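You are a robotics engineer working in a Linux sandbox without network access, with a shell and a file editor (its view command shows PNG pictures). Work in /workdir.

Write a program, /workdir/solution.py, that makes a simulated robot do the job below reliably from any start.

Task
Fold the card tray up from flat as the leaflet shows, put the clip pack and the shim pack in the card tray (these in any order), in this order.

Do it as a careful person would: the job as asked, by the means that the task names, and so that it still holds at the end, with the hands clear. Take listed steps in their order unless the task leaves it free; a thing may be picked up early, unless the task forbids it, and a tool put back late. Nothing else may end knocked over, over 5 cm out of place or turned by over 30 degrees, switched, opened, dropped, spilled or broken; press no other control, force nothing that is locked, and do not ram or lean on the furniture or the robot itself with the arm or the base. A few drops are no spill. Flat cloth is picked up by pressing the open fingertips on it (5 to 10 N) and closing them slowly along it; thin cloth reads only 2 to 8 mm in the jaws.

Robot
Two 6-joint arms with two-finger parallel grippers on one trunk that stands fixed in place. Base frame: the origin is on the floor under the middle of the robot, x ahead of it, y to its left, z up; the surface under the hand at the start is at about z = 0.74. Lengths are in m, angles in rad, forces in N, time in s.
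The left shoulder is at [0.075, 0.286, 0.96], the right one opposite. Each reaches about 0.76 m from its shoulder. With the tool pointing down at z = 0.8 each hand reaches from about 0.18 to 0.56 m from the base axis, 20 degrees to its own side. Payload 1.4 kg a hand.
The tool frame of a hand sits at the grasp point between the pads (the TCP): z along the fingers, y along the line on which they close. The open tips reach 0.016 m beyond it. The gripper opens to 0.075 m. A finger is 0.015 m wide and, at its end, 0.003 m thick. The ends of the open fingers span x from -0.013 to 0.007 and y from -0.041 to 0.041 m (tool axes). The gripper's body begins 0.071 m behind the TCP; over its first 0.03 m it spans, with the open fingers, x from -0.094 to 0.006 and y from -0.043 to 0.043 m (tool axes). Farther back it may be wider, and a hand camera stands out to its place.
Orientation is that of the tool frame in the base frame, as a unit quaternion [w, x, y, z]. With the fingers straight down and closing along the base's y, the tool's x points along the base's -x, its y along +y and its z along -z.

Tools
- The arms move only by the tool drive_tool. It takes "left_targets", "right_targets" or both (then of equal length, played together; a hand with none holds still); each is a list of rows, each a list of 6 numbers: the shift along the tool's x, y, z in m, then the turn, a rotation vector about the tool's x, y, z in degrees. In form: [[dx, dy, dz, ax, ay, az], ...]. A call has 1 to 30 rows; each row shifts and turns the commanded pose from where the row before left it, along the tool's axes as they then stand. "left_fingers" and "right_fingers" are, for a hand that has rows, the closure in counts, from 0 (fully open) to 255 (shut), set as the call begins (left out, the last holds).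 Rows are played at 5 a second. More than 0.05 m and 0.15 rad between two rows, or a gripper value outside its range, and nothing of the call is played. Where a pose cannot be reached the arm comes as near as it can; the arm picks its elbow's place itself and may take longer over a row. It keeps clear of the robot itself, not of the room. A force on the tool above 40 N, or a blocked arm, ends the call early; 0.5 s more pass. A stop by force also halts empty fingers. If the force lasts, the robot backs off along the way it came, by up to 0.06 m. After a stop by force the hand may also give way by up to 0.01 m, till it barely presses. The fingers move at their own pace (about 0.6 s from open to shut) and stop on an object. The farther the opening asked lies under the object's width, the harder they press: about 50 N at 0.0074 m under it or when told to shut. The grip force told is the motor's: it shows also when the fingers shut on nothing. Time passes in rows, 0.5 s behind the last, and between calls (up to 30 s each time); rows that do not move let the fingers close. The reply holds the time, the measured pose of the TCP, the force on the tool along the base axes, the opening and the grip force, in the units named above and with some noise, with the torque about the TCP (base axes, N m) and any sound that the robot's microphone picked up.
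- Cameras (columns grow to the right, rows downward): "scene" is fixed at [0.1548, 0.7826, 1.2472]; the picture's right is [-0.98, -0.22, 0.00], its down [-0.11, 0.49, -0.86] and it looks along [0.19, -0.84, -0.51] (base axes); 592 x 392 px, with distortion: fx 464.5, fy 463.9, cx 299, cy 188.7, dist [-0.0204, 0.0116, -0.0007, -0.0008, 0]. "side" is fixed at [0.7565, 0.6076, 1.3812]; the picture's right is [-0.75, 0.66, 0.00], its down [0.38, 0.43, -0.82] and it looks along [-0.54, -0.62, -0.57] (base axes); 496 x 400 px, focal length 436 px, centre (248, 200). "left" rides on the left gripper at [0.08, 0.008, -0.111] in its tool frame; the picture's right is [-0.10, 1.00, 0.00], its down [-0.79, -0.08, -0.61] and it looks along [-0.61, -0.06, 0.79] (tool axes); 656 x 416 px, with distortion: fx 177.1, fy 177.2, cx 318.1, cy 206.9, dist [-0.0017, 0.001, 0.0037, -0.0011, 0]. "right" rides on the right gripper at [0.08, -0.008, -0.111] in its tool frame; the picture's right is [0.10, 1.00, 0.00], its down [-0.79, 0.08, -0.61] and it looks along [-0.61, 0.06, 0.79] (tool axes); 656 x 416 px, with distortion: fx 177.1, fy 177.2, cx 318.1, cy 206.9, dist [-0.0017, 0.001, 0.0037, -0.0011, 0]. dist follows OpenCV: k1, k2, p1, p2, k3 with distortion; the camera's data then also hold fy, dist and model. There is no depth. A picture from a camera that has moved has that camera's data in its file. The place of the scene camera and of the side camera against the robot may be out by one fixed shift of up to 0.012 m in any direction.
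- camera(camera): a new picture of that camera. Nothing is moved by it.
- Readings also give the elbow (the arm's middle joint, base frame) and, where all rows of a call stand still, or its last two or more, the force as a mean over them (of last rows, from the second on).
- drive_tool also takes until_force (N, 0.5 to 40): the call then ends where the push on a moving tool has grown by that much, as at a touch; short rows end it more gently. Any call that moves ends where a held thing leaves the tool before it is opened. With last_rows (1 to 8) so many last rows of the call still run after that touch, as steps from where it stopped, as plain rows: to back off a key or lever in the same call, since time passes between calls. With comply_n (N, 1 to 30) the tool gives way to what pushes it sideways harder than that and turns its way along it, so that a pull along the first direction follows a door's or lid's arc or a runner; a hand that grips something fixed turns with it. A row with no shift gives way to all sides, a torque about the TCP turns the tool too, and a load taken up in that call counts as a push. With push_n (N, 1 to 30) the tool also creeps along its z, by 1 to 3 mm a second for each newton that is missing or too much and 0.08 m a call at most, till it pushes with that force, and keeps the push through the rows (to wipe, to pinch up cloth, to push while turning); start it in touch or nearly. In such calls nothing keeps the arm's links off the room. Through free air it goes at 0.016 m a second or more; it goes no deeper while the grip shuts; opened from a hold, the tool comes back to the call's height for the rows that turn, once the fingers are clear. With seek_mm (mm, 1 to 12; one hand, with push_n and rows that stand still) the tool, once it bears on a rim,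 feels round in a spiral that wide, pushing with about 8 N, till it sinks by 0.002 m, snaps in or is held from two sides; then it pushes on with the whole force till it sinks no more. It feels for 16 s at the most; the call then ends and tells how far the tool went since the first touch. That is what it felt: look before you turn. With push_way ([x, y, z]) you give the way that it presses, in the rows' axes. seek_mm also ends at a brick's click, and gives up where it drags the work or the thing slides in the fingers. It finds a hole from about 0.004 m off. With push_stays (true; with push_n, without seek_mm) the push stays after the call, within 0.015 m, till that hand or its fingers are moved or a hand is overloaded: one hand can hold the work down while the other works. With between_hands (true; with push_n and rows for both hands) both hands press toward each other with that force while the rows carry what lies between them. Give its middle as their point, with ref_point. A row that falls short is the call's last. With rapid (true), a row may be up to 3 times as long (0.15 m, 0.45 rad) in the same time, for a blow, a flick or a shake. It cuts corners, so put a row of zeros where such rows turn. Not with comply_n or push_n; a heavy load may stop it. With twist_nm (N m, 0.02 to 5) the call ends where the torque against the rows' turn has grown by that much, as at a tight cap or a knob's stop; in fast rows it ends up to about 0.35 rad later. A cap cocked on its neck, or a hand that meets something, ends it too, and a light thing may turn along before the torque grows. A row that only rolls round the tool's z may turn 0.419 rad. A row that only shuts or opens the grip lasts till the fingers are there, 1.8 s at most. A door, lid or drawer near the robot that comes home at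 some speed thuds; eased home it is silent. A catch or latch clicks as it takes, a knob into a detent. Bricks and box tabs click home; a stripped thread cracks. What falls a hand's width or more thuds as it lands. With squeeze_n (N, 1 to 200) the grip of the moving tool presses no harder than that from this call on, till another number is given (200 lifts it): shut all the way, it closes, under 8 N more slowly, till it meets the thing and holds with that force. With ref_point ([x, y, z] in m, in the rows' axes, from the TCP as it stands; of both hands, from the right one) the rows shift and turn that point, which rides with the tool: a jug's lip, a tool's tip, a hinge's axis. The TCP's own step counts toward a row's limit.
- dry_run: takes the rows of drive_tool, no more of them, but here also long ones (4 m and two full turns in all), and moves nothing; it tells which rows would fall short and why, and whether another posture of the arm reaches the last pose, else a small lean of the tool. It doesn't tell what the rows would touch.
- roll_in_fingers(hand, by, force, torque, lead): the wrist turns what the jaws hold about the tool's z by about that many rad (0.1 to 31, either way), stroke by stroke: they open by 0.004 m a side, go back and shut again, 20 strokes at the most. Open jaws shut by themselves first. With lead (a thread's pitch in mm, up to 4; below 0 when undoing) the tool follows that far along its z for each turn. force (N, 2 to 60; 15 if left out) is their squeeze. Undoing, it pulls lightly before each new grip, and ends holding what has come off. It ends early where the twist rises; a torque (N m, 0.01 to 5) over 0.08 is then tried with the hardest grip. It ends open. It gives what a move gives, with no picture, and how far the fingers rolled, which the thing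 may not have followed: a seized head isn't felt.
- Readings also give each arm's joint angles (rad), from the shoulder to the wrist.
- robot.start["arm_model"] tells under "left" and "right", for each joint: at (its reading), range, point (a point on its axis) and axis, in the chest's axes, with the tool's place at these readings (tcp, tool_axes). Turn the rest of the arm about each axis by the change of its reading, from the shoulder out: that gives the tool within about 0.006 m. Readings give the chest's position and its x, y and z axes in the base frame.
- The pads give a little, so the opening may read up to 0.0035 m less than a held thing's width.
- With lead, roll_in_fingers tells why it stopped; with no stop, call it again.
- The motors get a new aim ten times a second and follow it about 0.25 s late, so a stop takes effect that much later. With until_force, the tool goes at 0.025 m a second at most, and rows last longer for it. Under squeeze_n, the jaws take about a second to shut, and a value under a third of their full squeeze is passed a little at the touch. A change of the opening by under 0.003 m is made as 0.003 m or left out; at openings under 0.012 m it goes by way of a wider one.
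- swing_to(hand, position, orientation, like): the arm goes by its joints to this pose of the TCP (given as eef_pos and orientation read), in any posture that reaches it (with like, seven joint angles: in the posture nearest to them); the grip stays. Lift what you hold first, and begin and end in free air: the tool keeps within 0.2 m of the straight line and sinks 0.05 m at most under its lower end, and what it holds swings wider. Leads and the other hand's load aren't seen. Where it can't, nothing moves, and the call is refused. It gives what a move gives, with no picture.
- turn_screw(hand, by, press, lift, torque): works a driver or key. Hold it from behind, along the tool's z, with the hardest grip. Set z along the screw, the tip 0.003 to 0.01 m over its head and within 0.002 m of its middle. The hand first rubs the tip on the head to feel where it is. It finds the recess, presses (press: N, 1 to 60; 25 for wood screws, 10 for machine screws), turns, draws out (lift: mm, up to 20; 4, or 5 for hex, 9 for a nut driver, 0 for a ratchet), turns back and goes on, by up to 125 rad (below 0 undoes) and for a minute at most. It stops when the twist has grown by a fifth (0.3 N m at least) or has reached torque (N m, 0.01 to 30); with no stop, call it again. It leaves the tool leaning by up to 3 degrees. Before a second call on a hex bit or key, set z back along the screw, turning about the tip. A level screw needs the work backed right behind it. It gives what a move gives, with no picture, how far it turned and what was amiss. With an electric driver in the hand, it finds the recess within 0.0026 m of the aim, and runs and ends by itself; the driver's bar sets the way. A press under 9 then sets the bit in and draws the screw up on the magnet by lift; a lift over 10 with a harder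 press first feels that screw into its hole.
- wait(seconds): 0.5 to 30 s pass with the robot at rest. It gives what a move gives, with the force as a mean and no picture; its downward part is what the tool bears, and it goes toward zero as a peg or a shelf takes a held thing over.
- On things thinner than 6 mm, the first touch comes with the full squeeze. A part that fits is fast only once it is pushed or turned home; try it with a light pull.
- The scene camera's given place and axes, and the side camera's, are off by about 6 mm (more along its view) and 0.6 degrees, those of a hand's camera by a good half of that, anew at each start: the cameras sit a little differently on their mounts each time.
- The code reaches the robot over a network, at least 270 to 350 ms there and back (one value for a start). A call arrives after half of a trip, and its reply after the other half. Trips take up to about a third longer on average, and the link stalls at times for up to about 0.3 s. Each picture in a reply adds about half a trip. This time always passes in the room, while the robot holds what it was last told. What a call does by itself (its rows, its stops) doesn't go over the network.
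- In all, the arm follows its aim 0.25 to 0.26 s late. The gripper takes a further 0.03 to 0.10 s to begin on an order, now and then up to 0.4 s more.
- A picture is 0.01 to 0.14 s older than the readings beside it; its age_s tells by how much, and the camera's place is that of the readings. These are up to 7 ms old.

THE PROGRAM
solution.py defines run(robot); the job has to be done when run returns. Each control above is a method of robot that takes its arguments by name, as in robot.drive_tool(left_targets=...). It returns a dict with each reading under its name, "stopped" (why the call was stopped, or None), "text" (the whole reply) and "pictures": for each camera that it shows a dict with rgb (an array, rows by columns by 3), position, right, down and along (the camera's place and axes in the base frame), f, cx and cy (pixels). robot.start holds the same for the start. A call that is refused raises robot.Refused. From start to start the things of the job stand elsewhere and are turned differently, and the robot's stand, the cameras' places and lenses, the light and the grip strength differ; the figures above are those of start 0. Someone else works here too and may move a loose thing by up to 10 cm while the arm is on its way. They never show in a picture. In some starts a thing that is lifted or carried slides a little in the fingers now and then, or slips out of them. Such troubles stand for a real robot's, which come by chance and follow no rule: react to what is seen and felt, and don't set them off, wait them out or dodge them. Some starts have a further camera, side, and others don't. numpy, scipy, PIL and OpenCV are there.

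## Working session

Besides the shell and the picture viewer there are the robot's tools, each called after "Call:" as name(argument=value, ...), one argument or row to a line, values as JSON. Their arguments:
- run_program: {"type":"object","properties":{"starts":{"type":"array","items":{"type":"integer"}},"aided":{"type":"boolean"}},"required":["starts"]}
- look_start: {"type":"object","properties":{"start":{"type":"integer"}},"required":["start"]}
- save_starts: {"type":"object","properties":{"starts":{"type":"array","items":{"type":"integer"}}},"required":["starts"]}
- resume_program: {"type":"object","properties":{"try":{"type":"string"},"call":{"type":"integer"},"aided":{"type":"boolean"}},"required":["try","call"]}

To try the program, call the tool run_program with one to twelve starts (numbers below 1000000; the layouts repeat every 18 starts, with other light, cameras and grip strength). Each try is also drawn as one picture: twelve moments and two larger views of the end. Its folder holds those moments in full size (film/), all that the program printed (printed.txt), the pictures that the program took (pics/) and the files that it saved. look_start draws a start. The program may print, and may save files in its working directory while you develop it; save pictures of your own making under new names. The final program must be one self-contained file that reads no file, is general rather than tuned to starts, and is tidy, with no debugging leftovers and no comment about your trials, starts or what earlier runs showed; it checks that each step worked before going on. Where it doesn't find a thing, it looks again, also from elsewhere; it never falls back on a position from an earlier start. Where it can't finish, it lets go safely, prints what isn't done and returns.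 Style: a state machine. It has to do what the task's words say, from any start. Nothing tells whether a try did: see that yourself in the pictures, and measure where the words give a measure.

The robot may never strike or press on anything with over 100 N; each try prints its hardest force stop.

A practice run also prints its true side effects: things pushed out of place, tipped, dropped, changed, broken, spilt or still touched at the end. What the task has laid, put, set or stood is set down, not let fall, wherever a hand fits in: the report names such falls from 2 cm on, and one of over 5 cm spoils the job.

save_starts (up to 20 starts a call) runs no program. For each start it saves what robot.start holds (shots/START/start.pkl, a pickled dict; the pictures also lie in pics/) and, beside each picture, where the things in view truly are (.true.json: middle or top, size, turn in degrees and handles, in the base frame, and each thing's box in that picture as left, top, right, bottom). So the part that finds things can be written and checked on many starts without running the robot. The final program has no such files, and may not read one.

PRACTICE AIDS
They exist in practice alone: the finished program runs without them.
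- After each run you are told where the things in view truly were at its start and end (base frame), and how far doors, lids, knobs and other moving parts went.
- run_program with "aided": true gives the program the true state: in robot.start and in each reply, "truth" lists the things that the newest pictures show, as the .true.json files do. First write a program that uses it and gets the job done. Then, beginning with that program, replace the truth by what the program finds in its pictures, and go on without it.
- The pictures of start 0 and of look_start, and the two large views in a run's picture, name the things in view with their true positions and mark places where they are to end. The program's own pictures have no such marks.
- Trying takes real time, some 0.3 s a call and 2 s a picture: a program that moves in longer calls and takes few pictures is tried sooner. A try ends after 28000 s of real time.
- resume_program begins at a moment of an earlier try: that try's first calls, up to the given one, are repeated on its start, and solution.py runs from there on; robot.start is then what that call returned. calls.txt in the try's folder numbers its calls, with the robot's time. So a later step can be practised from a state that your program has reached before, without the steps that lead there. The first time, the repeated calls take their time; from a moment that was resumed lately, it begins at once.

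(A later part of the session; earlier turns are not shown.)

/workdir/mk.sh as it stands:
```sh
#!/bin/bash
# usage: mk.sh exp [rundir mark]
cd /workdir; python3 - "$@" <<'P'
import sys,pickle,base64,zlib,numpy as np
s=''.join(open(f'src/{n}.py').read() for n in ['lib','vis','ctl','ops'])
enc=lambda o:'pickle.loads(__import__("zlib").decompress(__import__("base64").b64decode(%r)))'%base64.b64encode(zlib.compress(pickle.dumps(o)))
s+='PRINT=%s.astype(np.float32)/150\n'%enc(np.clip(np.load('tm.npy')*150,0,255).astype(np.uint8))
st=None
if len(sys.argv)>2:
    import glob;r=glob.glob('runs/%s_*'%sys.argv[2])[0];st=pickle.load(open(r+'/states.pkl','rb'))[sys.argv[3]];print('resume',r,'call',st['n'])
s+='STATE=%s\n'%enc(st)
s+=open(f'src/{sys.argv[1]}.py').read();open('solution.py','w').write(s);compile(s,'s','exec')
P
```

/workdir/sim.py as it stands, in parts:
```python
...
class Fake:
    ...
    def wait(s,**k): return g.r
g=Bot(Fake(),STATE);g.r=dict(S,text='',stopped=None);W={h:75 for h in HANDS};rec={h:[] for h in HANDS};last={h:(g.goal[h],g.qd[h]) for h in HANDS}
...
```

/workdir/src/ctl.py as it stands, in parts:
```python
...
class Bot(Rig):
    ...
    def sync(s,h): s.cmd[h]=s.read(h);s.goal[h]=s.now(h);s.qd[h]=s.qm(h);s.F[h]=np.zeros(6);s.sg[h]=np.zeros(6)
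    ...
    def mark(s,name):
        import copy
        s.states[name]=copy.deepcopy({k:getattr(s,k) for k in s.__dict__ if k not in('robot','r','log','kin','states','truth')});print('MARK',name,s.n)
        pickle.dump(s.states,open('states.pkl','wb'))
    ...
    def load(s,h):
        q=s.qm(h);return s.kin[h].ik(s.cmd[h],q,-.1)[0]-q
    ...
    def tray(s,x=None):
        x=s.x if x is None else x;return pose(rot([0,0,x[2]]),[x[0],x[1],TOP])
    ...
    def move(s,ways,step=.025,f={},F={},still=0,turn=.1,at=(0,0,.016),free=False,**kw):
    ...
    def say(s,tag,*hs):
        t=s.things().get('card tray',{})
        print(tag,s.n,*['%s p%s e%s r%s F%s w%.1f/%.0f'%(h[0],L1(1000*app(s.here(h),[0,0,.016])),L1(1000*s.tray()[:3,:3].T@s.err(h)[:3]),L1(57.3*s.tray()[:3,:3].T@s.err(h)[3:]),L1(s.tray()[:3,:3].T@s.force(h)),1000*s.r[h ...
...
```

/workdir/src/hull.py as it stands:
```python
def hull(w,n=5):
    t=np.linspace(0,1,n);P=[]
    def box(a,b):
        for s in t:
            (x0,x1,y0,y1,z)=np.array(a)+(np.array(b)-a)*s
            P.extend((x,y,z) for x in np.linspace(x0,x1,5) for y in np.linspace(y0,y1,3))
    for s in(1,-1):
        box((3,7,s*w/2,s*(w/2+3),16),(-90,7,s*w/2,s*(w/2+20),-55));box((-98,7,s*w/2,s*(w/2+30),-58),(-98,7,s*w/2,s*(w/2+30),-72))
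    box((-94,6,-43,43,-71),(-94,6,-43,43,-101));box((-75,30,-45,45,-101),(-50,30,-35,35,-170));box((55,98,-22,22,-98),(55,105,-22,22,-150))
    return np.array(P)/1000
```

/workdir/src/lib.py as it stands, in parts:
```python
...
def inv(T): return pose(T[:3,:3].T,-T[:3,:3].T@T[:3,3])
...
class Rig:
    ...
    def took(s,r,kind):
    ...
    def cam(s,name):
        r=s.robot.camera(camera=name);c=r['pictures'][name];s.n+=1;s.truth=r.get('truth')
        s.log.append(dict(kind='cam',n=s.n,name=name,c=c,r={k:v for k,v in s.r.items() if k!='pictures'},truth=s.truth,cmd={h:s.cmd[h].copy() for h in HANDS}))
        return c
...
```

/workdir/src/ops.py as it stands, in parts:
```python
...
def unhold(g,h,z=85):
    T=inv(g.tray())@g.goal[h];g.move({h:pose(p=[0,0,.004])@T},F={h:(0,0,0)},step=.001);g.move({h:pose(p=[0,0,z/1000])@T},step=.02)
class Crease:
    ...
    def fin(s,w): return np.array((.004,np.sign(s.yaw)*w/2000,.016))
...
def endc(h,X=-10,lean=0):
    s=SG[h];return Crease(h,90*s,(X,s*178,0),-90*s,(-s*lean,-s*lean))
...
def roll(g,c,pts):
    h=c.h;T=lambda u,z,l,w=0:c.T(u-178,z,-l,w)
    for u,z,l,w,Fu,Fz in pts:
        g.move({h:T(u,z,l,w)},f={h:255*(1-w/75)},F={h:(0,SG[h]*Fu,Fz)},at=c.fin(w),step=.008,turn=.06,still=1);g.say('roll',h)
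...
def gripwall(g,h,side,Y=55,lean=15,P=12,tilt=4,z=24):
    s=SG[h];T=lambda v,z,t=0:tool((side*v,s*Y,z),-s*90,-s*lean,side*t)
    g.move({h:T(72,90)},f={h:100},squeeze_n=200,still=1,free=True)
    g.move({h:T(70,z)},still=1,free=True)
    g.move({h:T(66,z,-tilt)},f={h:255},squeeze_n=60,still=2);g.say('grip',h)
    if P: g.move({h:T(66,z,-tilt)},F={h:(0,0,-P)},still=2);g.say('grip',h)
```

Call:
resume_program(
  try="runs/051_start6",
  call=189,
  aided=true,
)

```text
start 6: the program ran to its end; ended at 434 s after 1 calls; force stops 0; side effects: ct tray left side is still touched; ct tray left inner is still touched; ct tray right front ear is still touched; picture: runs/053_start6/film.png
truly, at the start (base frame, m): card tray middle [0.438, -0.08, 0.741], turned -90.0 degrees; clip pack middle [0.43, 0.351, 0.753], turned -19.0 degrees; card tray inside top [0.442, -0.08, 0.743], turned -90.0 degrees; shim pack middle [0.593, -0.368, 0.751], turned -32.0 degrees; card tray right front ear middle [0.34, -0.214, 0.741], turned to 0.0 degrees (shut 90.0, open 0.0); card tray front wall middle [0.34, -0.079, 0.741], turned to 0.0 degrees (shut 90.0, open 0.0); card tray right outer wall middle [0.437, -0.22, 0.741], turned to 0.0 degrees (shut 90.0, open 0.0); card tray right wall top middle [0.437, -0.255, 0.741], turned to 0.0 degrees (shut 90.0, open 0.0); card tray right inner wall middle [0.437, -0.289, 0.741], turned to 0.0 degrees (shut 90.0, open 0.0); card tray left front ear middle [0.342, 0.056, 0.741], turned to 0.0 degrees (shut 90.0, open 0.0); card tray right back ear middle [0.534, -0.215, 0.741], turned to 0.0 degrees (shut 90.0, open 0.0); card tray back wall middle [0.536, -0.08, 0.741], turned to 0.0 degrees (shut 90.0,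 open 0.0); card tray left outer wall middle [0.439, 0.06, 0.741], turned to 0.0 degrees (shut 90.0, open 0.0); card tray left wall top middle [0.439, 0.095, 0.741], turned to 0.0 degrees (shut 90.0, open 0.0); card tray left inner wall middle [0.439, 0.129, 0.741], turned to 0.0 degrees (shut 90.0, open 0.0); card tray left back ear middle [0.535, 0.054, 0.741], turned to 0.0 degrees (shut 90.0, open 0.0)
truly, at the end (base frame, m): card tray middle [0.382, -0.048, 0.741], turned -82.0 degrees; clip pack middle [0.43, 0.351, 0.753], turned -19.0 degrees; card tray inside top [0.386, -0.048, 0.743], turned -82.0 degrees; shim pack middle [0.593, -0.368, 0.751], turned -32.0 degrees; card tray left wall top middle [0.367, 0.056, 0.806], turned to 68.8 degrees (shut 90.0, open 0.0); card tray left inner wall middle [0.371, 0.031, 0.785], turned to 65.4 degrees (shut 90.0, open 0.0); card tray left outer wall middle [0.367, 0.059, 0.773], turned to 90.0 degrees (shut 90.0, open 0.0); card tray right front ear middle [0.361, -0.162, 0.771], turned to 79.5 degrees (shut 90.0, open 0.0); card tray left back ear middle [0.407, 0.061, 0.775], turned to 89.6 degrees (shut 90.0, open 0.0); card tray right back ear middle [0.444, -0.164, 0.774], turned to 52.0 degrees (shut 90.0, open 0.0); card tray right outer wall middle [0.401, -0.187, 0.742], turned to 0.0 degrees (shut 90.0, open 0.0); card tray right wall top middle [0.406, -0.221, 0.742], turned to 0.0 degrees (shut 90.0, open 0.0); card tray front wall middle [0.317, -0.057, 0.773], turned to 91.4 degrees (shut 90.0, open 0.0); card tray right inner wall middle [0.41, -0.255, 0.742], turned to -0.0 degrees (shut 90.0, open 0.0); card tray back wall middle [0.451, -0.039, 0.773], turned to 84.4 degrees (shut 90.0, open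 0.0); leaflet middle [0.785, 0.051, 0.873], turned -73.0 degrees
truly, parts that move: card tray right front ear turns from 90 (shut) to 0 (open) degrees: 0 at the start, 0 to 79.5 on the way, 79.5 at the end; card tray front wall turns from 90 (shut) to 0 (open) degrees: 0 at the start, 0 to 91.4 on the way, 91.4 at the end; card tray right outer wall turns from 90 (shut) to 0 (open) degrees: 0 at the start, 0 to 0 on the way, 0 at the end; card tray right wall top turns from 90 (shut) to 0 (open) degrees: 0 at the start, 0 to 0 on the way, 0 at the end; card tray right inner wall turns from 90 (shut) to 0 (open) degrees: 0 at the start, 0 to 0 on the way, -0 at the end; card tray left front ear turns from 90 (shut) to 0 (open) degrees: 0 at the start, 0 to 0 on the way, 0 at the end; card tray right back ear turns from 90 (shut) to 0 (open) degrees: 0 at the start, 0 to 52 on the way, 52 at the end; card tray back wall turns from 90 (shut) to 0 (open) degrees: 0 at the start, 0 to 84.4 on the way, 84.4 at the end
  ! 190 right hand out of reach, approached as far as the arm can: row 1 (row 1: the arm would meet the other arm; short by 0.017 m and 0.052 rad)
ABORT lost right
MARK end 190
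```

```bash
cd /workdir && cat > src/e20.py <<'E'
def job(g):
    h='left';o='right';c=endc(h)
    roll(g,c,[(64,78,35,56,-3,-3)])
    unhold(g,o,90);g.say('free',h)
    gripwall(g,o,-1,62,25,0);g.move({o:inv(g.tray())@g.goal[o]},f={o:130},still=2);unhold(g,o,70);g.say('rel',o)
    gripwall(g,o,1,62,25);g.mark('gripped')
    roll(g,c,[(66,64,30,50,-3,-6),(66,48,20,46,-3,-6),(74,34,10,36,-3,-5)]);g.mark('r2')
    roll(g,c,[(87,22,3,23,-3,-3),(99,18,0,11,-2,-2)]);g.took(g.robot.wait(seconds=5),'wait');g.say('wait',h);g.mark('r3')
    roll(g,c,[(101,18,0,6,-1,-2)]);g.took(g.robot.wait(seconds=3),'wait');g.say('wait',h);g.mark('r4')
E
./mk.sh e20 045 r1 && python3 sim.py
```

```text
resume runs/045_start6 call 173
done 192
```

Call:
resume_program(
  try="runs/045_start6",
  call=173,
  aided=true,
)

```text
start 6: the program ran to its end; ended at 447 s after 21 calls; force stops 0; side effects: ct tray back is still touched; ct tray left side is still touched; ct tray left inner is still touched; picture: runs/054_start6/film.png
truly, at the start (base frame, m): card tray middle [0.438, -0.08, 0.741], turned -90.0 degrees; clip pack middle [0.43, 0.351, 0.753], turned -19.0 degrees; card tray inside top [0.442, -0.08, 0.743], turned -90.0 degrees; shim pack middle [0.593, -0.368, 0.751], turned -32.0 degrees; card tray right front ear middle [0.34, -0.214, 0.741], turned to 0.0 degrees (shut 90.0, open 0.0); card tray front wall middle [0.34, -0.079, 0.741], turned to 0.0 degrees (shut 90.0, open 0.0); card tray right outer wall middle [0.437, -0.22, 0.741], turned to 0.0 degrees (shut 90.0, open 0.0); card tray right wall top middle [0.437, -0.255, 0.741], turned to 0.0 degrees (shut 90.0, open 0.0); card tray right inner wall middle [0.437, -0.289, 0.741],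 turned to 0.0 degrees (shut 90.0, open 0.0); card tray left front ear middle [0.342, 0.056, 0.741], turned to 0.0 degrees (shut 90.0, open 0.0); card tray right back ear middle [0.534, -0.215, 0.741], turned to 0.0 degrees (shut 90.0, open 0.0); card tray back wall middle [0.536, -0.08, 0.741], turned to 0.0 degrees (shut 90.0, open 0.0); card tray left outer wall middle [0.439, 0.06, 0.741], turned to 0.0 degrees (shut 90.0, open 0.0); card tray left wall top middle [0.439, 0.095, 0.741], turned to 0.0 degrees (shut 90.0, open 0.0); card tray left inner wall middle [0.439, 0.129, 0.741], turned to 0.0 degrees (shut 90.0, open 0.0); card tray left back ear middle [0.535, 0.054, 0.741], turned to 0.0 degrees (shut 90.0, open 0.0)
truly, at the end (base frame, m): card tray middle [0.375, -0.05, 0.742], turned -83.0 degrees; clip pack middle [0.43, 0.351, 0.753], turned -19.0 degrees; card tray inside top [0.379, -0.05, 0.743], turned -83.0 degrees; shim pack middle [0.593, -0.368, 0.751], turned -32.0 degrees; card tray left wall top middle [0.363, 0.054, 0.806], turned to 65.4 degrees (shut 90.0, open 0.0); card tray left inner wall middle [0.363, 0.051, 0.776], turned to 114.5 degrees (shut 90.0, open 0.0); card tray left outer wall middle [0.363, 0.057, 0.773], turned to 90.2 degrees (shut 90.0, open 0.0); card tray left front ear middle [0.325, 0.05, 0.774], turned to 89.7 degrees (shut 90.0, open 0.0); card tray left back ear middle [0.399, 0.058, 0.771], turned to 89.7 degrees (shut 90.0, open 0.0); card tray right back ear middle [0.427, -0.161, 0.771], turned to 66.9 degrees (shut 90.0, open 0.0); card tray back wall middle [0.44, -0.042, 0.773], turned to 91.4 degrees (shut 90.0, open 0.0); card tray right outer wall middle [0.392, -0.189, 0.742], turned to 0.0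 degrees (shut 90.0, open 0.0); card tray right front ear middle [0.349, -0.166, 0.774], turned to 76.9 degrees (shut 90.0, open 0.0); card tray front wall middle [0.307, -0.058, 0.773], turned to 86.3 degrees (shut 90.0, open 0.0); card tray right wall top middle [0.396, -0.224, 0.742], turned to 0.0 degrees (shut 90.0, open 0.0); card tray right inner wall middle [0.4, -0.258, 0.742], turned to -0.0 degrees (shut 90.0, open 0.0)
truly, parts that move: card tray right front ear turns from 90 (shut) to 0 (open) degrees: 0 at the start, 0 to 77 on the way, 76.9 at the end; card tray front wall turns from 90 (shut) to 0 (open) degrees: 0 at the start, 0 to 92 on the way, 86.3 at the end; card tray right outer wall turns from 90 (shut) to 0 (open) degrees: 0 at the start, 0 to 0 on the way, 0 at the end; card tray right wall top turns from 90 (shut) to 0 (open) degrees: 0 at the start, 0 to 0 on the way, 0 at the end; card tray right inner wall turns from 90 (shut) to 0 (open) degrees: 0 at the start, 0 to 0 on the way, -0 at the end; card tray left front ear turns from 90 (shut) to 0 (open) degrees: 0 at the start, 0 to 90 on the way, 89.7 at the end; card tray right back ear turns from 90 (shut) to 0 (open) degrees: 0 at the start, 0 to 67 on the way, 66.9 at the end; card tray back wall turns from 90 (shut) to 0 (open) degrees: 0 at the start, 0 to 92 on the way, 91.4 at the end
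(-0.3 0.2 0.3) F(-0.6 1.1 -0.1) w56.3/1 | LI=29 LO=87 LT=46 LbE=89 LfE=89 RbE=67 RfE=77 b=76 f=80 (381, -47, 741, -82, 0)
free 176 l p(-5.3 84.5 62.3) e(0.6 -2.4 0.3) r(-0.3 0.2 0.3) F(-0.7 1.0 -1.1) w56.3/1 | LI=28 LO=88 LT=46 LbE=90 LfE=89 RbE=67 RfE=77 b=76 f=80 (381, -47, 741, -82, 0)
grip 179 r p(-61.4 -63.2 24.9) e(4.3 -1.5 0.7) r(1.1 -1.5 -0.0) F(-4.4 -0.7 2.3) w2.1/59 | LI=26 LO=89 LT=46 LbE=93 LfE=90 RbE=67 RfE=77 b=76 f=92 (381, -47, 742, -82, 0)
rel 182 r p(-65.8 -62.9 93.2) e(0.1 -1.1 -0.9) r(0.9 -0.4 -0.1) F(-0.9 0.5 -2.2) w37.1/0 | LI=25 LO=90 LT=45 LbE=93 LfE=90 RbE=67 RfE=77 b=76 f=87 (381, -47, 741, -82, 0)
grip 185 r p(64.9 -61.2 23.5) e(-0.9 0.6 -0.6) r(0.6 0.9 -0.7) F(6.0 -0.4 0.2) w1.9/59 | LI=25 LO=90 LT=45 LbE=90 LfE=90 RbE=67 RfE=77 b=92 f=87 (380, -48, 743, -83, 1)
grip 186 r p(62.6 -62.4 21.9) e(-3.4 -0.4 -2.1) r(0.2 0.6 -1.4) F(6.3 -0.4 7.7) w2.2/60 | LI=24 LO=90 LT=44 LbE=90 LfE=90 RbE=67 RfE=77 b=92 f=87 (377, -48, 741, -83, 0)
MARK gripped 186
roll 187 l p(-5.9 85.3 50.5) e(0.0 -2.3 -1.0) r(-0.2 -0.1 0.3) F(-3.1 2.2 3.8) w50.4/1 | LI=28 LO=89 LT=61 LbE=90 LfE=90 RbE=67 RfE=77 b=92 f=86 (377, -48, 741, -83, 0)
roll 188 l p(-4.0 85.0 46.3) e(1.9 -2.2 6.0) r(-1.7 -0.0 0.5) F(-2.7 6.8 7.9) w46.4/0 | LI=37 LO=90 LT=65 LbE=90 LfE=90 RbE=67 RfE=77 b=92 f=86 (377, -48, 741, -83, 0)
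roll 189 l p(-3.2 86.0 36.2) e(2.7 -5.4 5.3) r(-1.2 -0.2 0.6) F(-2.6 3.6 6.3) w35.0/3 | LI=65 LO=90 LT=66 LbE=90 LfE=90 RbE=67 RfE=77 b=91 f=86 (377, -49, 741, -83, 0)
MARK r2 189
STOP 190 stopped in row 4 (left hand): the held thing left the tool; the commanded pose is now the measured one
roll 190 l p(-5.8 91.4 33.7) e(0.0 0.0 0.0) r(0.0 0.0 0.0) F(2.0 -1.3 1.0) w23.0/3 | LI=88 LO=90 LT=66 LbE=90 LfE=90 RbE=67 RfE=77 b=91 f=86 (377, -49, 741, -83, 0)
roll 191 l p(-4.6 96.3 31.0) e(1.5 -7.5 13.0) r(-2.5 0.2 0.2) F(-3.2 6.1 6.4) w11.4/4 | LI=111 LO=90 LT=66 LbE=90 LfE=90 RbE=67 RfE=77 b=91 f=86 (376, -50, 742, -83, 0)
wait 192 l p(-4.5 96.0 30.1) e(1.5 -7.8 12.1) r(-2.3 0.2 0.3) F(-3.3 5.4 7.4) w11.2/4 | LI=111 LO=90 LT=66 LbE=90 LfE=90 RbE=67 RfE=77 b=91 f=86 (375, -50, 742, -84, 0)
MARK r3 192
roll 193 l p(-5.7 96.2 30.3) e(0.3 -7.2 12.3) r(-2.0 -0.1 -0.8) F(-1.8 3.2 7.7) w9.3/29 | LI=114 LO=90 LT=65 LbE=90 LfE=90 RbE=67 RfE=77 b=91 f=86 (375, -50, 742, -83, 0)
wait 194 l p(-6.9 96.0 30.1) e(-0.9 -7.5 12.1) r(-1.6 -0.1 -1.0) F(-1.8 2.6 7.9) w9.1/27 | LI=114 LO=90 LT=65 LbE=90 LfE=90 RbE=67 RfE=77 b=91 f=86 (375, -50, 742, -83, 0)
MARK r4 194
MARK end 194
```

```bash
cd /workdir && sed -i "s/gripwall(g,o,1,62,25);/gripwall(g,o,1,62,25,10,-1);/" src/e20.py && sed -i 's/T(66,z,-tilt)/T(67.2-tilt*.3,z,-tilt)/g' src/ops.py && ./mk.sh e20 045 r1 && python3 sim.py
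```

```text
resume runs/045_start6 call 173
done 192
```

Call:
resume_program(
  try="runs/045_start6",
  call=173,
  aided=true,
)

```text
start 6: the program ran to its end; ended at 447 s after 21 calls; force stops 0; side effects: ct tray back is still touched; ct tray left side is still touched; ct tray left inner is still touched; picture: runs/055_start6/film.png
truly, at the start (base frame, m): card tray middle [0.438, -0.08, 0.741], turned -90.0 degrees; clip pack middle [0.43, 0.351, 0.753], turned -19.0 degrees; card tray inside top [0.442, -0.08, 0.743], turned -90.0 degrees; shim pack middle [0.593, -0.368, 0.751], turned -32.0 degrees; card tray right front ear middle [0.34, -0.214, 0.741], turned to 0.0 degrees (shut 90.0, open 0.0); card tray front wall middle [0.34, -0.079, 0.741], turned to 0.0 degrees (shut 90.0, open 0.0); card tray right outer wall middle [0.437, -0.22, 0.741], turned to 0.0 degrees (shut 90.0, open 0.0); card tray right wall top middle [0.437, -0.255, 0.741], turned to 0.0 degrees (shut 90.0, open 0.0); card tray right inner wall middle [0.437, -0.289, 0.741], turned to 0.0 degrees (shut 90.0, open 0.0); card tray left front ear middle [0.342, 0.056, 0.741], turned to 0.0 degrees (shut 90.0, open 0.0); card tray right back ear middle [0.534, -0.215, 0.741], turned to 0.0 degrees (shut 90.0, open 0.0); card tray back wall middle [0.536, -0.08, 0.741], turned to 0.0 degrees (shut 90.0, open 0.0); card tray left outer wall middle [0.439, 0.06, 0.741], turned to 0.0 degrees (shut 90.0, open 0.0); card tray left wall top middle [0.439, 0.095, 0.741], turned to 0.0 degrees (shut 90.0, open 0.0); card tray left inner wall middle [0.439, 0.129, 0.741], turned to 0.0 degrees (shut 90.0, open 0.0); card tray left back ear middle [0.535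, 0.054, 0.741], turned to 0.0 degrees (shut 90.0, open 0.0)
truly, at the end (base frame, m): card tray middle [0.384, -0.052, 0.741], turned -82.0 degrees; clip pack middle [0.43, 0.351, 0.753], turned -19.0 degrees; card tray inside top [0.388, -0.051, 0.743], turned -82.0 degrees; shim pack middle [0.593, -0.368, 0.751], turned -32.0 degrees; card tray left wall top middle [0.368, 0.053, 0.804], turned to 93.5 degrees (shut 90.0, open 0.0); card tray left inner wall middle [0.37, 0.04, 0.775], turned to 69.3 degrees (shut 90.0, open 0.0); card tray left outer wall middle [0.368, 0.056, 0.773], turned to 89.1 degrees (shut 90.0, open 0.0); card tray left front ear middle [0.33, 0.047, 0.774], turned to 89.5 degrees (shut 90.0, open 0.0); card tray left back ear middle [0.405, 0.058, 0.772], turned to 89.5 degrees (shut 90.0, open 0.0); card tray right back ear middle [0.439, -0.162, 0.772], turned to 66.9 degrees (shut 90.0, open 0.0); card tray back wall middle [0.45, -0.042, 0.773], turned to 89.3 degrees (shut 90.0, open 0.0); card tray right outer wall middle [0.404, -0.19, 0.742], turned to 0.0 degrees (shut 90.0, open 0.0); card tray right front ear middle [0.361, -0.168, 0.774], turned to 76.9 degrees (shut 90.0, open 0.0); card tray front wall middle [0.316, -0.062, 0.773], turned to 86.2 degrees (shut 90.0, open 0.0); card tray right wall top middle [0.409, -0.225, 0.742], turned to 0.0 degrees (shut 90.0, open 0.0); card tray right inner wall middle [0.414, -0.259, 0.742], turned to -0.0 degrees (shut 90.0, open 0.0)
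truly, parts that move: card tray right front ear turns from 90 (shut) to 0 (open) degrees: 0 at the start, 0 to 77 on the way, 76.9 at the end; card tray front wall turns from 90 (shut) to 0 (open) degrees: 0 at the start, 0 to 92 on the way, 86.2 at the end; card tray right outer wall turns from 90 (shut) to 0 (open) degrees: 0 at the start, 0 to 0 on the way, 0 at the end; card tray right wall top turns from 90 (shut) to 0 (open) degrees: 0 at the start, 0 to 0 on the way, 0 at the end; card tray right inner wall turns from 90 (shut) to 0 (open) degrees: 0 at the start, 0 to 0 on the way, -0 at the end; card tray left front ear turns from 90 (shut) to 0 (open) degrees: 0 at the start, 0 to 89.9 on the way, 89.5 at the end; card tray right back ear turns from 90 (shut) to 0 (open) degrees: 0 at the start, 0 to 67 on the way, 66.9 at the end; card tray back wall turns from 90 (shut) to 0 (open) degrees: 0 at the start, 0 to 89.6 on the way, 89.3 at the end
-0.2 0.2 0.3) F(-0.6 1.1 -0.1) w56.3/1 | LI=29 LO=87 LT=47 LbE=89 LfE=89 RbE=67 RfE=77 b=76 f=80 (381, -47, 741, -82, 0)
free 176 l p(-5.2 84.5 62.1) e(0.9 -2.4 0.2) r(-0.2 0.2 0.3) F(-0.4 1.7 -0.1) w56.3/1 | LI=28 LO=88 LT=47 LbE=90 LfE=89 RbE=67 RfE=77 b=76 f=80 (381, -47, 741, -82, 0)
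grip 179 r p(-62.0 -62.6 25.6) e(3.6 -0.8 1.5) r(1.0 -1.5 0.0) F(-4.6 -1.1 2.0) w2.1/59 | LI=26 LO=90 LT=46 LbE=93 LfE=90 RbE=67 RfE=77 b=76 f=92 (380, -47, 743, -82, 1)
rel 182 r p(-65.4 -62.6 93.4) e(0.5 -0.7 -0.6) r(0.5 -0.6 -0.0) F(-0.8 0.2 -2.8) w37.1/0 | LI=25 LO=90 LT=45 LbE=93 LfE=90 RbE=67 RfE=77 b=76 f=87 (381, -47, 741, -82, 0)
grip 185 r p(69.0 -60.1 26.6) e(1.2 1.9 2.6) r(0.1 -1.0 0.0) F(-6.0 -1.7 1.3) w1.9/59 | LI=25 LO=90 LT=44 LbE=90 LfE=90 RbE=67 RfE=77 b=90 f=87 (382, -48, 742, -82, 0)
grip 186 r p(67.5 -59.7 26.0) e(-0.1 2.2 2.0) r(0.3 -0.5 0.2) F(-4.7 -1.9 10.9) w1.9/59 | LI=24 LO=90 LT=44 LbE=90 LfE=90 RbE=67 RfE=77 b=89 f=87 (382, -48, 742, -82, 0)
MARK gripped 186
roll 187 l p(-4.9 83.7 50.8) e(1.0 -3.8 -0.7) r(-0.6 -0.5 0.2) F(-2.9 1.6 3.0) w50.4/0 | LI=28 LO=90 LT=60 LbE=90 LfE=90 RbE=67 RfE=77 b=89 f=86 (382, -48, 741, -82, 0)
roll 188 l p(-4.0 84.0 37.4) e(1.9 -3.5 -2.8) r(-0.6 -0.3 0.3) F(-2.4 3.1 2.8) w46.6/1 | LI=28 LO=90 LT=85 LbE=90 LfE=90 RbE=67 RfE=77 b=89 f=86 (382, -48, 741, -82, 0)
roll 189 l p(-2.2 85.3 32.0) e(3.6 -6.1 1.0) r(-1.5 -0.8 0.4) F(-3.1 3.5 4.4) w34.9/3 | LI=33 LO=90 LT=99 LbE=90 LfE=90 RbE=67 RfE=77 b=89 f=86 (382, -48, 741, -82, 0)
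MARK r2 189
STOP 190 stopped in row 3 (left hand): the held thing left the tool; the commanded pose is now the measured one
roll 190 l p(-4.9 90.9 30.2) e(0.0 0.0 0.0) r(0.0 0.0 0.0) F(1.7 -1.2 0.9) w23.0/3 | LI=54 LO=90 LT=99 LbE=90 LfE=90 RbE=67 RfE=77 b=89 f=86 (382, -49, 741, -82, 0)
roll 191 l p(-1.8 91.2 28.8) e(4.2 -12.1 10.8) r(-4.4 -0.1 0.1) F(-4.7 7.3 5.4) w17.4/45 | LI=69 LO=89 LT=94 LbE=90 LfE=90 RbE=67 RfE=77 b=89 f=86 (384, -52, 741, -82, 0)
wait 192 l p(-1.2 90.7 28.9) e(4.7 -12.6 10.8) r(-4.3 -0.2 0.1) F(-3.6 6.6 5.9) w17.4/45 | LI=69 LO=89 LT=94 LbE=90 LfE=90 RbE=67 RfE=77 b=89 f=86 (384, -52, 741, -82, 0)
MARK r3 192
roll 193 l p(-3.4 93.0 29.0) e(2.6 -10.0 10.9) r(-3.7 0.2 0.1) F(-2.4 5.2 5.3) w17.4/45 | LI=69 LO=89 LT=94 LbE=90 LfE=90 RbE=67 RfE=77 b=89 f=86 (384, -52, 741, -82, 0)
wait 194 l p(-3.4 92.9 29.0) e(2.6 -10.0 10.9) r(-3.6 0.2 -0.0) F(-2.7 5.0 6.2) w17.3/44 | LI=69 LO=89 LT=94 LbE=90 LfE=90 RbE=67 RfE=77 b=89 f=86 (384, -52, 741, -82, 0)
MARK r4 194
MARK end 194
```

```bash
cd /workdir && cat > src/e21.py <<'E'
def job(g):
    h='left';o='right';c=endc(h)
    g.sync(h);g.say('sync',h)
    roll(g,c,[(88,29,-3,21,-1,0),(92,31,6,17,-1,0),(96,32,12,12,-1,0),(99,32,8,9,-1,0)]);g.took(g.robot.wait(seconds=3),'wait');g.say('wait',h);g.mark('r5');g.cam(h);g.cam(o)
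    roll(g,c,[(99,32,0,11,-1,0),(99,24,0,11,-1,-4)]);g.mark('r6')
E
./mk.sh e21 055 r4 && python3 sim.py
```

```text
resume runs/055_start6 call 194
done 200
```

Call:
resume_program(
  try="runs/055_start6",
  call=194,
  aided=true,
)

```text
start 6: the program ran to its end; ended at 463 s after 9 calls; force stops 0; side effects: ct tray back is still touched; ct tray left side is still touched; ct tray left inner is still touched; picture: runs/056_start6/film.png
truly, at the start (base frame, m): card tray middle [0.438, -0.08, 0.741], turned -90.0 degrees; clip pack middle [0.43, 0.351, 0.753], turned -19.0 degrees; card tray inside top [0.442, -0.08, 0.743], turned -90.0 degrees; shim pack middle [0.593, -0.368, 0.751], turned -32.0 degrees; card tray right front ear middle [0.34, -0.214, 0.741], turned to 0.0 degrees (shut 90.0, open 0.0); card tray front wall middle [0.34, -0.079, 0.741], turned to 0.0 degrees (shut 90.0, open 0.0); card tray right outer wall middle [0.437, -0.22, 0.741], turned to 0.0 degrees (shut 90.0, open 0.0); card tray right wall top middle [0.437, -0.255, 0.741], turned to 0.0 degrees (shut 90.0, open 0.0); card tray right inner wall middle [0.437, -0.289, 0.741], turned to 0.0 degrees (shut 90.0, open 0.0); card tray left front ear middle [0.342, 0.056, 0.741], turned to 0.0 degrees (shut 90.0, open 0.0); card tray right back ear middle [0.534, -0.215, 0.741], turned to 0.0 degrees (shut 90.0, open 0.0); card tray back wall middle [0.536, -0.08, 0.741], turned to 0.0 degrees (shut 90.0, open 0.0); card tray left outer wall middle [0.439, 0.06, 0.741], turned to 0.0 degrees (shut 90.0, open 0.0); card tray left wall top middle [0.439, 0.095, 0.741], turned to 0.0 degrees (shut 90.0, open 0.0); card tray left inner wall middle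 [0.439, 0.129, 0.741], turned to 0.0 degrees (shut 90.0, open 0.0); card tray left back ear middle [0.535, 0.054, 0.741], turned to 0.0 degrees (shut 90.0, open 0.0)
truly, at the end (base frame, m): card tray middle [0.382, -0.046, 0.744], turned -81.0 degrees; clip pack middle [0.43, 0.351, 0.753], turned -19.0 degrees; card tray inside top [0.386, -0.046, 0.745], turned -81.0 degrees; shim pack middle [0.593, -0.368, 0.751], turned -32.0 degrees; card tray left inner wall middle [0.368, 0.055, 0.778], turned to 108.9 degrees (shut 90.0, open 0.0); card tray left outer wall middle [0.367, 0.061, 0.775], turned to 89.9 degrees (shut 90.0, open 0.0); card tray left front ear middle [0.329, 0.052, 0.777], turned to 89.6 degrees (shut 90.0, open 0.0); card tray left wall top middle [0.368, 0.058, 0.808], turned to 71.3 degrees (shut 90.0, open 0.0); card tray right back ear middle [0.438, -0.156, 0.773], turned to 66.8 degrees (shut 90.0, open 0.0); card tray back wall middle [0.448, -0.036, 0.774], turned to 91.2 degrees (shut 90.0, open 0.0); card tray right outer wall middle [0.403, -0.185, 0.745], turned to 0.8 degrees (shut 90.0, open 0.0); card tray right front ear middle [0.361, -0.162, 0.778], turned to 76.8 degrees (shut 90.0, open 0.0); card tray front wall middle [0.315, -0.056, 0.777], turned to 86.1 degrees (shut 90.0, open 0.0); card tray right wall top middle [0.408, -0.219, 0.746], turned to 0.2 degrees (shut 90.0, open 0.0); card tray right inner wall middle [0.413, -0.253, 0.746], turned to 0.1 degrees (shut 90.0, open 0.0); leaflet middle [0.785, 0.051, 0.873], turned -73.0 degrees
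truly, parts that move: card tray right front ear turns from 90 (shut) to 0 (open) degrees: 0 at the start, 0 to 77 on the way, 76.8 at the end; card tray front wall turns from 90 (shut) to 0 (open) degrees: 0 at the start, 0 to 92 on the way, 86.1 at the end; card tray right outer wall turns from 90 (shut) to 0 (open) degrees: 0 at the start, 0 to 1.4 on the way, 0.8 at the end; card tray right wall top turns from 90 (shut) to 0 (open) degrees: 0 at the start, 0 to 0.2 on the way, 0.2 at the end; card tray right inner wall turns from 90 (shut) to 0 (open) degrees: 0 at the start, 0 to 0.1 on the way, 0.1 at the end; card tray left front ear turns from 90 (shut) to 0 (open) degrees: 0 at the start, 0 to 90.3 on the way, 89.6 at the end; card tray right back ear turns from 90 (shut) to 0 (open) degrees: 0 at the start, 0 to 67 on the way, 66.8 at the end; card tray back wall turns from 90 (shut) to 0 (open) degrees: 0 at the start, 0 to 91.2 on the way, 91.2 at the end
sync 194 l p(-4.4 90.7 28.7) e(0.0 0.0 0.0) r(0.0 0.0 0.0) F(-2.8 5.1 6.1) w17.3/44 | LI=69 LO=89 LT=94 LbE=90 LfE=90 RbE=67 RfE=77 b=89 f=86 (384, -52, 741, -82, 0)
roll 195 l p(-7.2 89.5 22.6) e(-1.2 -8.9 -7.0) r(-0.4 -0.1 0.2) F(-2.9 7.1 5.2) w19.7/49 | LI=78 LO=90 LT=86 LbE=90 LfE=90 RbE=67 RfE=77 b=89 f=86 (384, -52, 742, -82, 0)
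STOP 196 stopped in row 4 (left hand): the held thing left the tool; the commanded pose is now the measured one
roll 196 l p(-6.7 94.7 17.6) e(0.0 0.0 0.0) r(0.0 0.0 0.0) F(-0.2 -0.2 -0.3) w17.3/1 | LI=92 LO=89 LT=78 LbE=90 LfE=90 RbE=67 RfE=77 b=89 f=86 (382, -49, 741, -81, 0)
roll 197 l p(-10.8 101.1 20.7) e(-4.9 -1.2 -10.0) r(1.7 -0.5 -0.8) F(2.1 -5.9 -3.1) w14.2/19 | LI=108 LO=90 LT=66 LbE=90 LfE=90 RbE=67 RfE=77 b=89 f=86 (377, -41, 742, -81, 0)
roll 198 l p(-11.1 105.0 25.5) e(-5.1 1.1 -5.8) r(1.7 0.2 -0.2) F(-3.1 2.7 -2.4) w12.5/32 | LI=106 LO=90 LT=71 LbE=90 LfE=90 RO=1 RbE=67 RfE=77 b=90 f=86 (375, -37, 746, -81, 2)
wait 199 l p(-11.0 104.8 25.7) e(-5.0 0.9 -5.6) r(1.8 0.1 -0.2) F(-3.7 2.4 -2.1) w12.3/32 | LI=106 LO=90 LT=70 LbE=90 LfE=90 RO=1 RbE=67 RfE=77 b=90 f=86 (376, -37, 746, -81, 2)
MARK r5 199
STOP 202 stopped in row 4 (left hand): the held thing left the tool; the commanded pose is now the measured one
roll 202 l p(-8.9 105.5 29.2) e(0.0 0.0 0.0) r(0.0 0.0 0.0) F(-1.2 -0.6 -0.7) w8.6/59 | LI=110 LO=90 LT=70 LbE=90 LfE=90 RO=1 RbE=67 RfE=77 b=91 f=86 (378, -40, 748, -81, 3)
roll 203 l p(-5.4 99.2 19.7) e(0.4 -5.1 -4.3) r(-0.7 -0.6 -0.7) F(-0.7 -0.1 2.9) w8.5/59 | LI=109 LO=90 LT=71 LbE=90 LfE=90 RO=1 RbE=67 RfE=77 b=91 f=86 (382, -46, 744, -81, 2)
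MARK r6 203
MARK end 203
```

```bash
cd /workdir && cat > src/e22.py <<'E'
def job(g):
    h='left';o='right';c=endc(h)
    T=lambda u,z,l,w=0:c.T(u-178,z,-l,w)
    for S,Fz in((12,-8),(6,-12),(6,-16)):
        g.move({h:T(99,20,0,9)},f={h:255},squeeze_n=S,F={h:(0,0,Fz)},at=c.fin(0),still=6);g.say('S%d'%S,h)
    g.mark('r7')
    g.move({h:T(98,16,0,13)},f={h:210},squeeze_n=200,F={h:(0,0,-5)},at=c.fin(0),still=4);g.say('open',h)
    g.move({h:T(92,16,0,25)},f={h:170},F={h:(0,0,0)},at=c.fin(0),still=4);g.say('open',h)
E
./mk.sh e22 056 r6 && python3 sim.py
```

```text
resume runs/056_start6 call 203
done 208
```

Call:
resume_program(
  try="runs/056_start6",
  call=203,
  aided=true,
)

```text
start 6: the program ran to its end; ended at 474 s after 5 calls; force stops 0; side effects: ct tray back is still touched; picture: runs/057_start6/film.png
truly, at the start (base frame, m): card tray middle [0.438, -0.08, 0.741], turned -90.0 degrees; clip pack middle [0.43, 0.351, 0.753], turned -19.0 degrees; card tray inside top [0.442, -0.08, 0.743], turned -90.0 degrees; shim pack middle [0.593, -0.368, 0.751], turned -32.0 degrees; card tray right front ear middle [0.34, -0.214, 0.741], turned to 0.0 degrees (shut 90.0, open 0.0); card tray front wall middle [0.34, -0.079, 0.741], turned to 0.0 degrees (shut 90.0, open 0.0); card tray right outer wall middle [0.437, -0.22, 0.741], turned to 0.0 degrees (shut 90.0, open 0.0); card tray right wall top middle [0.437, -0.255, 0.741], turned to 0.0 degrees (shut 90.0, open 0.0); card tray right inner wall middle [0.437, -0.289, 0.741], turned to 0.0 degrees (shut 90.0, open 0.0); card tray left front ear middle [0.342, 0.056, 0.741], turned to 0.0 degrees (shut 90.0, open 0.0); card tray right back ear middle [0.534, -0.215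, 0.741], turned to 0.0 degrees (shut 90.0, open 0.0); card tray back wall middle [0.536, -0.08, 0.741], turned to 0.0 degrees (shut 90.0, open 0.0); card tray left outer wall middle [0.439, 0.06, 0.741], turned to 0.0 degrees (shut 90.0, open 0.0); card tray left wall top middle [0.439, 0.095, 0.741], turned to 0.0 degrees (shut 90.0, open 0.0); card tray left inner wall middle [0.439, 0.129, 0.741], turned to 0.0 degrees (shut 90.0, open 0.0); card tray left back ear middle [0.535, 0.054, 0.741], turned to 0.0 degrees (shut 90.0, open 0.0)
truly, at the end (base frame, m): card tray middle [0.381, -0.045, 0.742], turned -81.0 degrees; clip pack middle [0.43, 0.351, 0.753], turned -19.0 degrees; card tray inside top [0.385, -0.044, 0.744], turned -81.0 degrees; shim pack middle [0.593, -0.368, 0.751], turned -32.0 degrees; card tray left outer wall middle [0.364, 0.063, 0.774], turned to 89.6 degrees (shut 90.0, open 0.0); card tray left inner wall middle [0.366, 0.056, 0.776], turned to 99.2 degrees (shut 90.0, open 0.0); card tray left front ear middle [0.328, 0.054, 0.774], turned to 89.6 degrees (shut 90.0, open 0.0); card tray left wall top middle [0.365, 0.059, 0.806], turned to 80.1 degrees (shut 90.0, open 0.0); card tray right back ear middle [0.437, -0.154, 0.773], turned to 66.8 degrees (shut 90.0, open 0.0); card tray back wall middle [0.447, -0.035, 0.774], turned to 89.5 degrees (shut 90.0, open 0.0); card tray right outer wall middle [0.402, -0.183, 0.743], turned to 0.5 degrees (shut 90.0, open 0.0); card tray right front ear middle [0.36, -0.161, 0.774], turned to 76.8 degrees (shut 90.0, open 0.0); card tray front wall middle [0.314, -0.055, 0.774], turned to 87.8 degrees (shut 90.0, open 0.0); card tray right wall top middle [0.407, -0.217, 0.743], turned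 to 0.2 degrees (shut 90.0, open 0.0); card tray right inner wall middle [0.412, -0.251, 0.743], turned to 0.1 degrees (shut 90.0, open 0.0); leaflet middle [0.785, 0.051, 0.873], turned -73.0 degrees
truly, parts that move: card tray right front ear turns from 90 (shut) to 0 (open) degrees: 0 at the start, 0 to 76.9 on the way, 76.8 at the end; card tray front wall turns from 90 (shut) to 0 (open) degrees: 0 at the start, 0 to 87.8 on the way, 87.8 at the end; card tray right outer wall turns from 90 (shut) to 0 (open) degrees: 0 at the start, 0 to 1.4 on the way, 0.5 at the end; card tray right wall top turns from 90 (shut) to 0 (open) degrees: 0 at the start, 0 to 0.2 on the way, 0.2 at the end; card tray right inner wall turns from 90 (shut) to 0 (open) degrees: 0 at the start, 0 to 0.1 on the way, 0.1 at the end; card tray left front ear turns from 90 (shut) to 0 (open) degrees: 0 at the start, 0 to 90.3 on the way, 89.6 at the end; card tray right back ear turns from 90 (shut) to 0 (open) degrees: 0 at the start, 0 to 66.9 on the way, 66.8 at the end; card tray back wall turns from 90 (shut) to 0 (open) degrees: 0 at the start, 0 to 91.2 on the way, 89.5 at the end
S12 204 l p(-5.8 99.6 16.8) e(0.1 -3.7 -3.2) r(-0.6 -0.4 -0.6) F(-0.8 -0.3 9.1) w9.0/15 | LI=108 LO=90 LT=72 LfE=90 RO=1 RbE=67 RfE=77 b=90 f=86 (382, -46, 742, -81, 0)
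  ! 205 heard: click, click
S6 205 l p(-5.9 100.0 15.3) e(-0.0 -3.4 -4.7) r(-0.6 -0.4 -0.6) F(-0.2 -0.3 12.0) w9.3/8 | LI=100 LO=90 LT=80 LfE=90 RO=1 RbE=67 RfE=77 b=90 f=88 (382, -46, 742, -81, 0)
S6 206 l p(-5.8 100.1 12.3) e(0.1 -3.3 -7.7) r(-0.6 -0.5 -0.6) F(-0.3 -0.5 14.4) w9.4/9 | LI=100 LO=90 LT=80 LfE=90 RO=1 RbE=67 RfE=77 b=90 f=88 (382, -46, 742, -81, 0)
MARK r7 206
open 207 l p(-11.2 104.3 -2.3) e(-5.0 -0.2 -18.3) r(0.1 0.9 -0.7) F(0.9 -1.8 0.2) w13.4/0 | LI=99 LO=90 LT=80 LfE=90 RO=0 RbE=67 RfE=77 b=90 f=88 (381, -45, 742, -81, 0)
open 208 l p(-13.5 107.7 -0.7) e(-7.0 3.0 -16.7) r(0.5 1.9 -0.4) F(-0.0 -1.0 -2.2) w24.5/0 | LI=99 LO=90 LT=80 LfE=90 RO=0 RbE=67 RfE=77 b=90 f=88 (381, -45, 742, -81, 0)
MARK end 208
```

Call:
save_starts(
  starts=[18,19,20,21,22,23,24,25,26,27,28,29,30,31,32,33,34,35],
)

```text
shots/18: start.pkl, pics/000_scene.true.json, pics/000_right.true.json, pics/000_left.true.json, pics/000_side.true.json
shots/19: start.pkl, pics/000_scene.true.json, pics/000_right.true.json, pics/000_left.true.json, pics/000_side.true.json
shots/20: start.pkl, pics/000_scene.true.json, pics/000_right.true.json, pics/000_left.true.json, pics/000_side.true.json
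shots/21: start.pkl, pics/000_scene.true.json, pics/000_right.true.json, pics/000_left.true.json, pics/000_side.true.json
shots/22: start.pkl, pics/000_scene.true.json, pics/000_right.true.json, pics/000_left.true.json, pics/000_side.true.json
shots/23: start.pkl, pics/000_scene.true.json, pics/000_right.true.json, pics/000_left.true.json, pics/000_side.true.json
shots/24: start.pkl, pics/000_scene.true.json, pics/000_right.true.json, pics/000_left.true.json, pics/000_side.true.json
shots/25: start.pkl, pics/000_scene.true.json, pics/000_right.true.json, pics/000_left.true.json, pics/000_side.true.json
shots/26: start.pkl, pics/000_scene.true.json, pics/000_right.true.json, pics/000_left.true.json, pics/000_side.true.json
shots/27: start.pkl, pics/000_scene.true.json, pics/000_right.true.json, pics/000_left.true.json, pics/000_side.true.json
shots/28: start.pkl, pics/000_scene.true.json, pics/000_right.true.json, pics/000_left.true.json, pics/000_side.true.json
shots/29: start.pkl, pics/000_scene.true.json, pics/000_right.true.json, pics/000_left.true.json, pics/000_side.true.json
shots/30: start.pkl, pics/000_scene.true.json, pics/000_right.true.json, pics/000_left.true.json, pics/000_side.true.json
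shots/31: start.pkl, pics/000_scene.true.json, pics/000_right.true.json, pics/000_left.true.json, pics/000_side.true.json
shots/32: start.pkl, pics/000_scene.true.json, pics/000_right.true.json, pics/000_left.true.json, pics/000_side.true.json
shots/33: start.pkl, pics/000_scene.true.json, pics/000_right.true.json, pics/000_left.true.json, pics/000_side.true.json
shots/34: start.pkl, pics/000_scene.true.json, pics/000_right.true.json, pics/000_left.true.json, pics/000_side.true.json
shots/35: start.pkl, pics/000_scene.true.json, pics/000_right.true.json, pics/000_left.true.json, pics/000_side.true.json
```

```bash
cd /workdir && cat > /tmp/m.py <<'E'
import pickle,numpy as np,cv2,sys
ims=[]
for s in range(36):
    S=pickle.load(open(f'shots/{s}/start.pkl','rb'))
    im=cv2.resize(S['pictures'][sys.argv[1]]['rgb'][:,:,::-1],(328,208),interpolation=cv2.INTER_AREA);cv2.putText(im,str(s)+(' S' if 'side' in S['pictures'] else ''),(3,15),0,.55,(0,255,255),1);ims.append(im)
cv2.imwrite('v/a.png',np.vstack([np.hstack(ims[i:i+6]) for i in range(0,36,6)]))
E
python3 /tmp/m.py left
```

```text
(no output)
```

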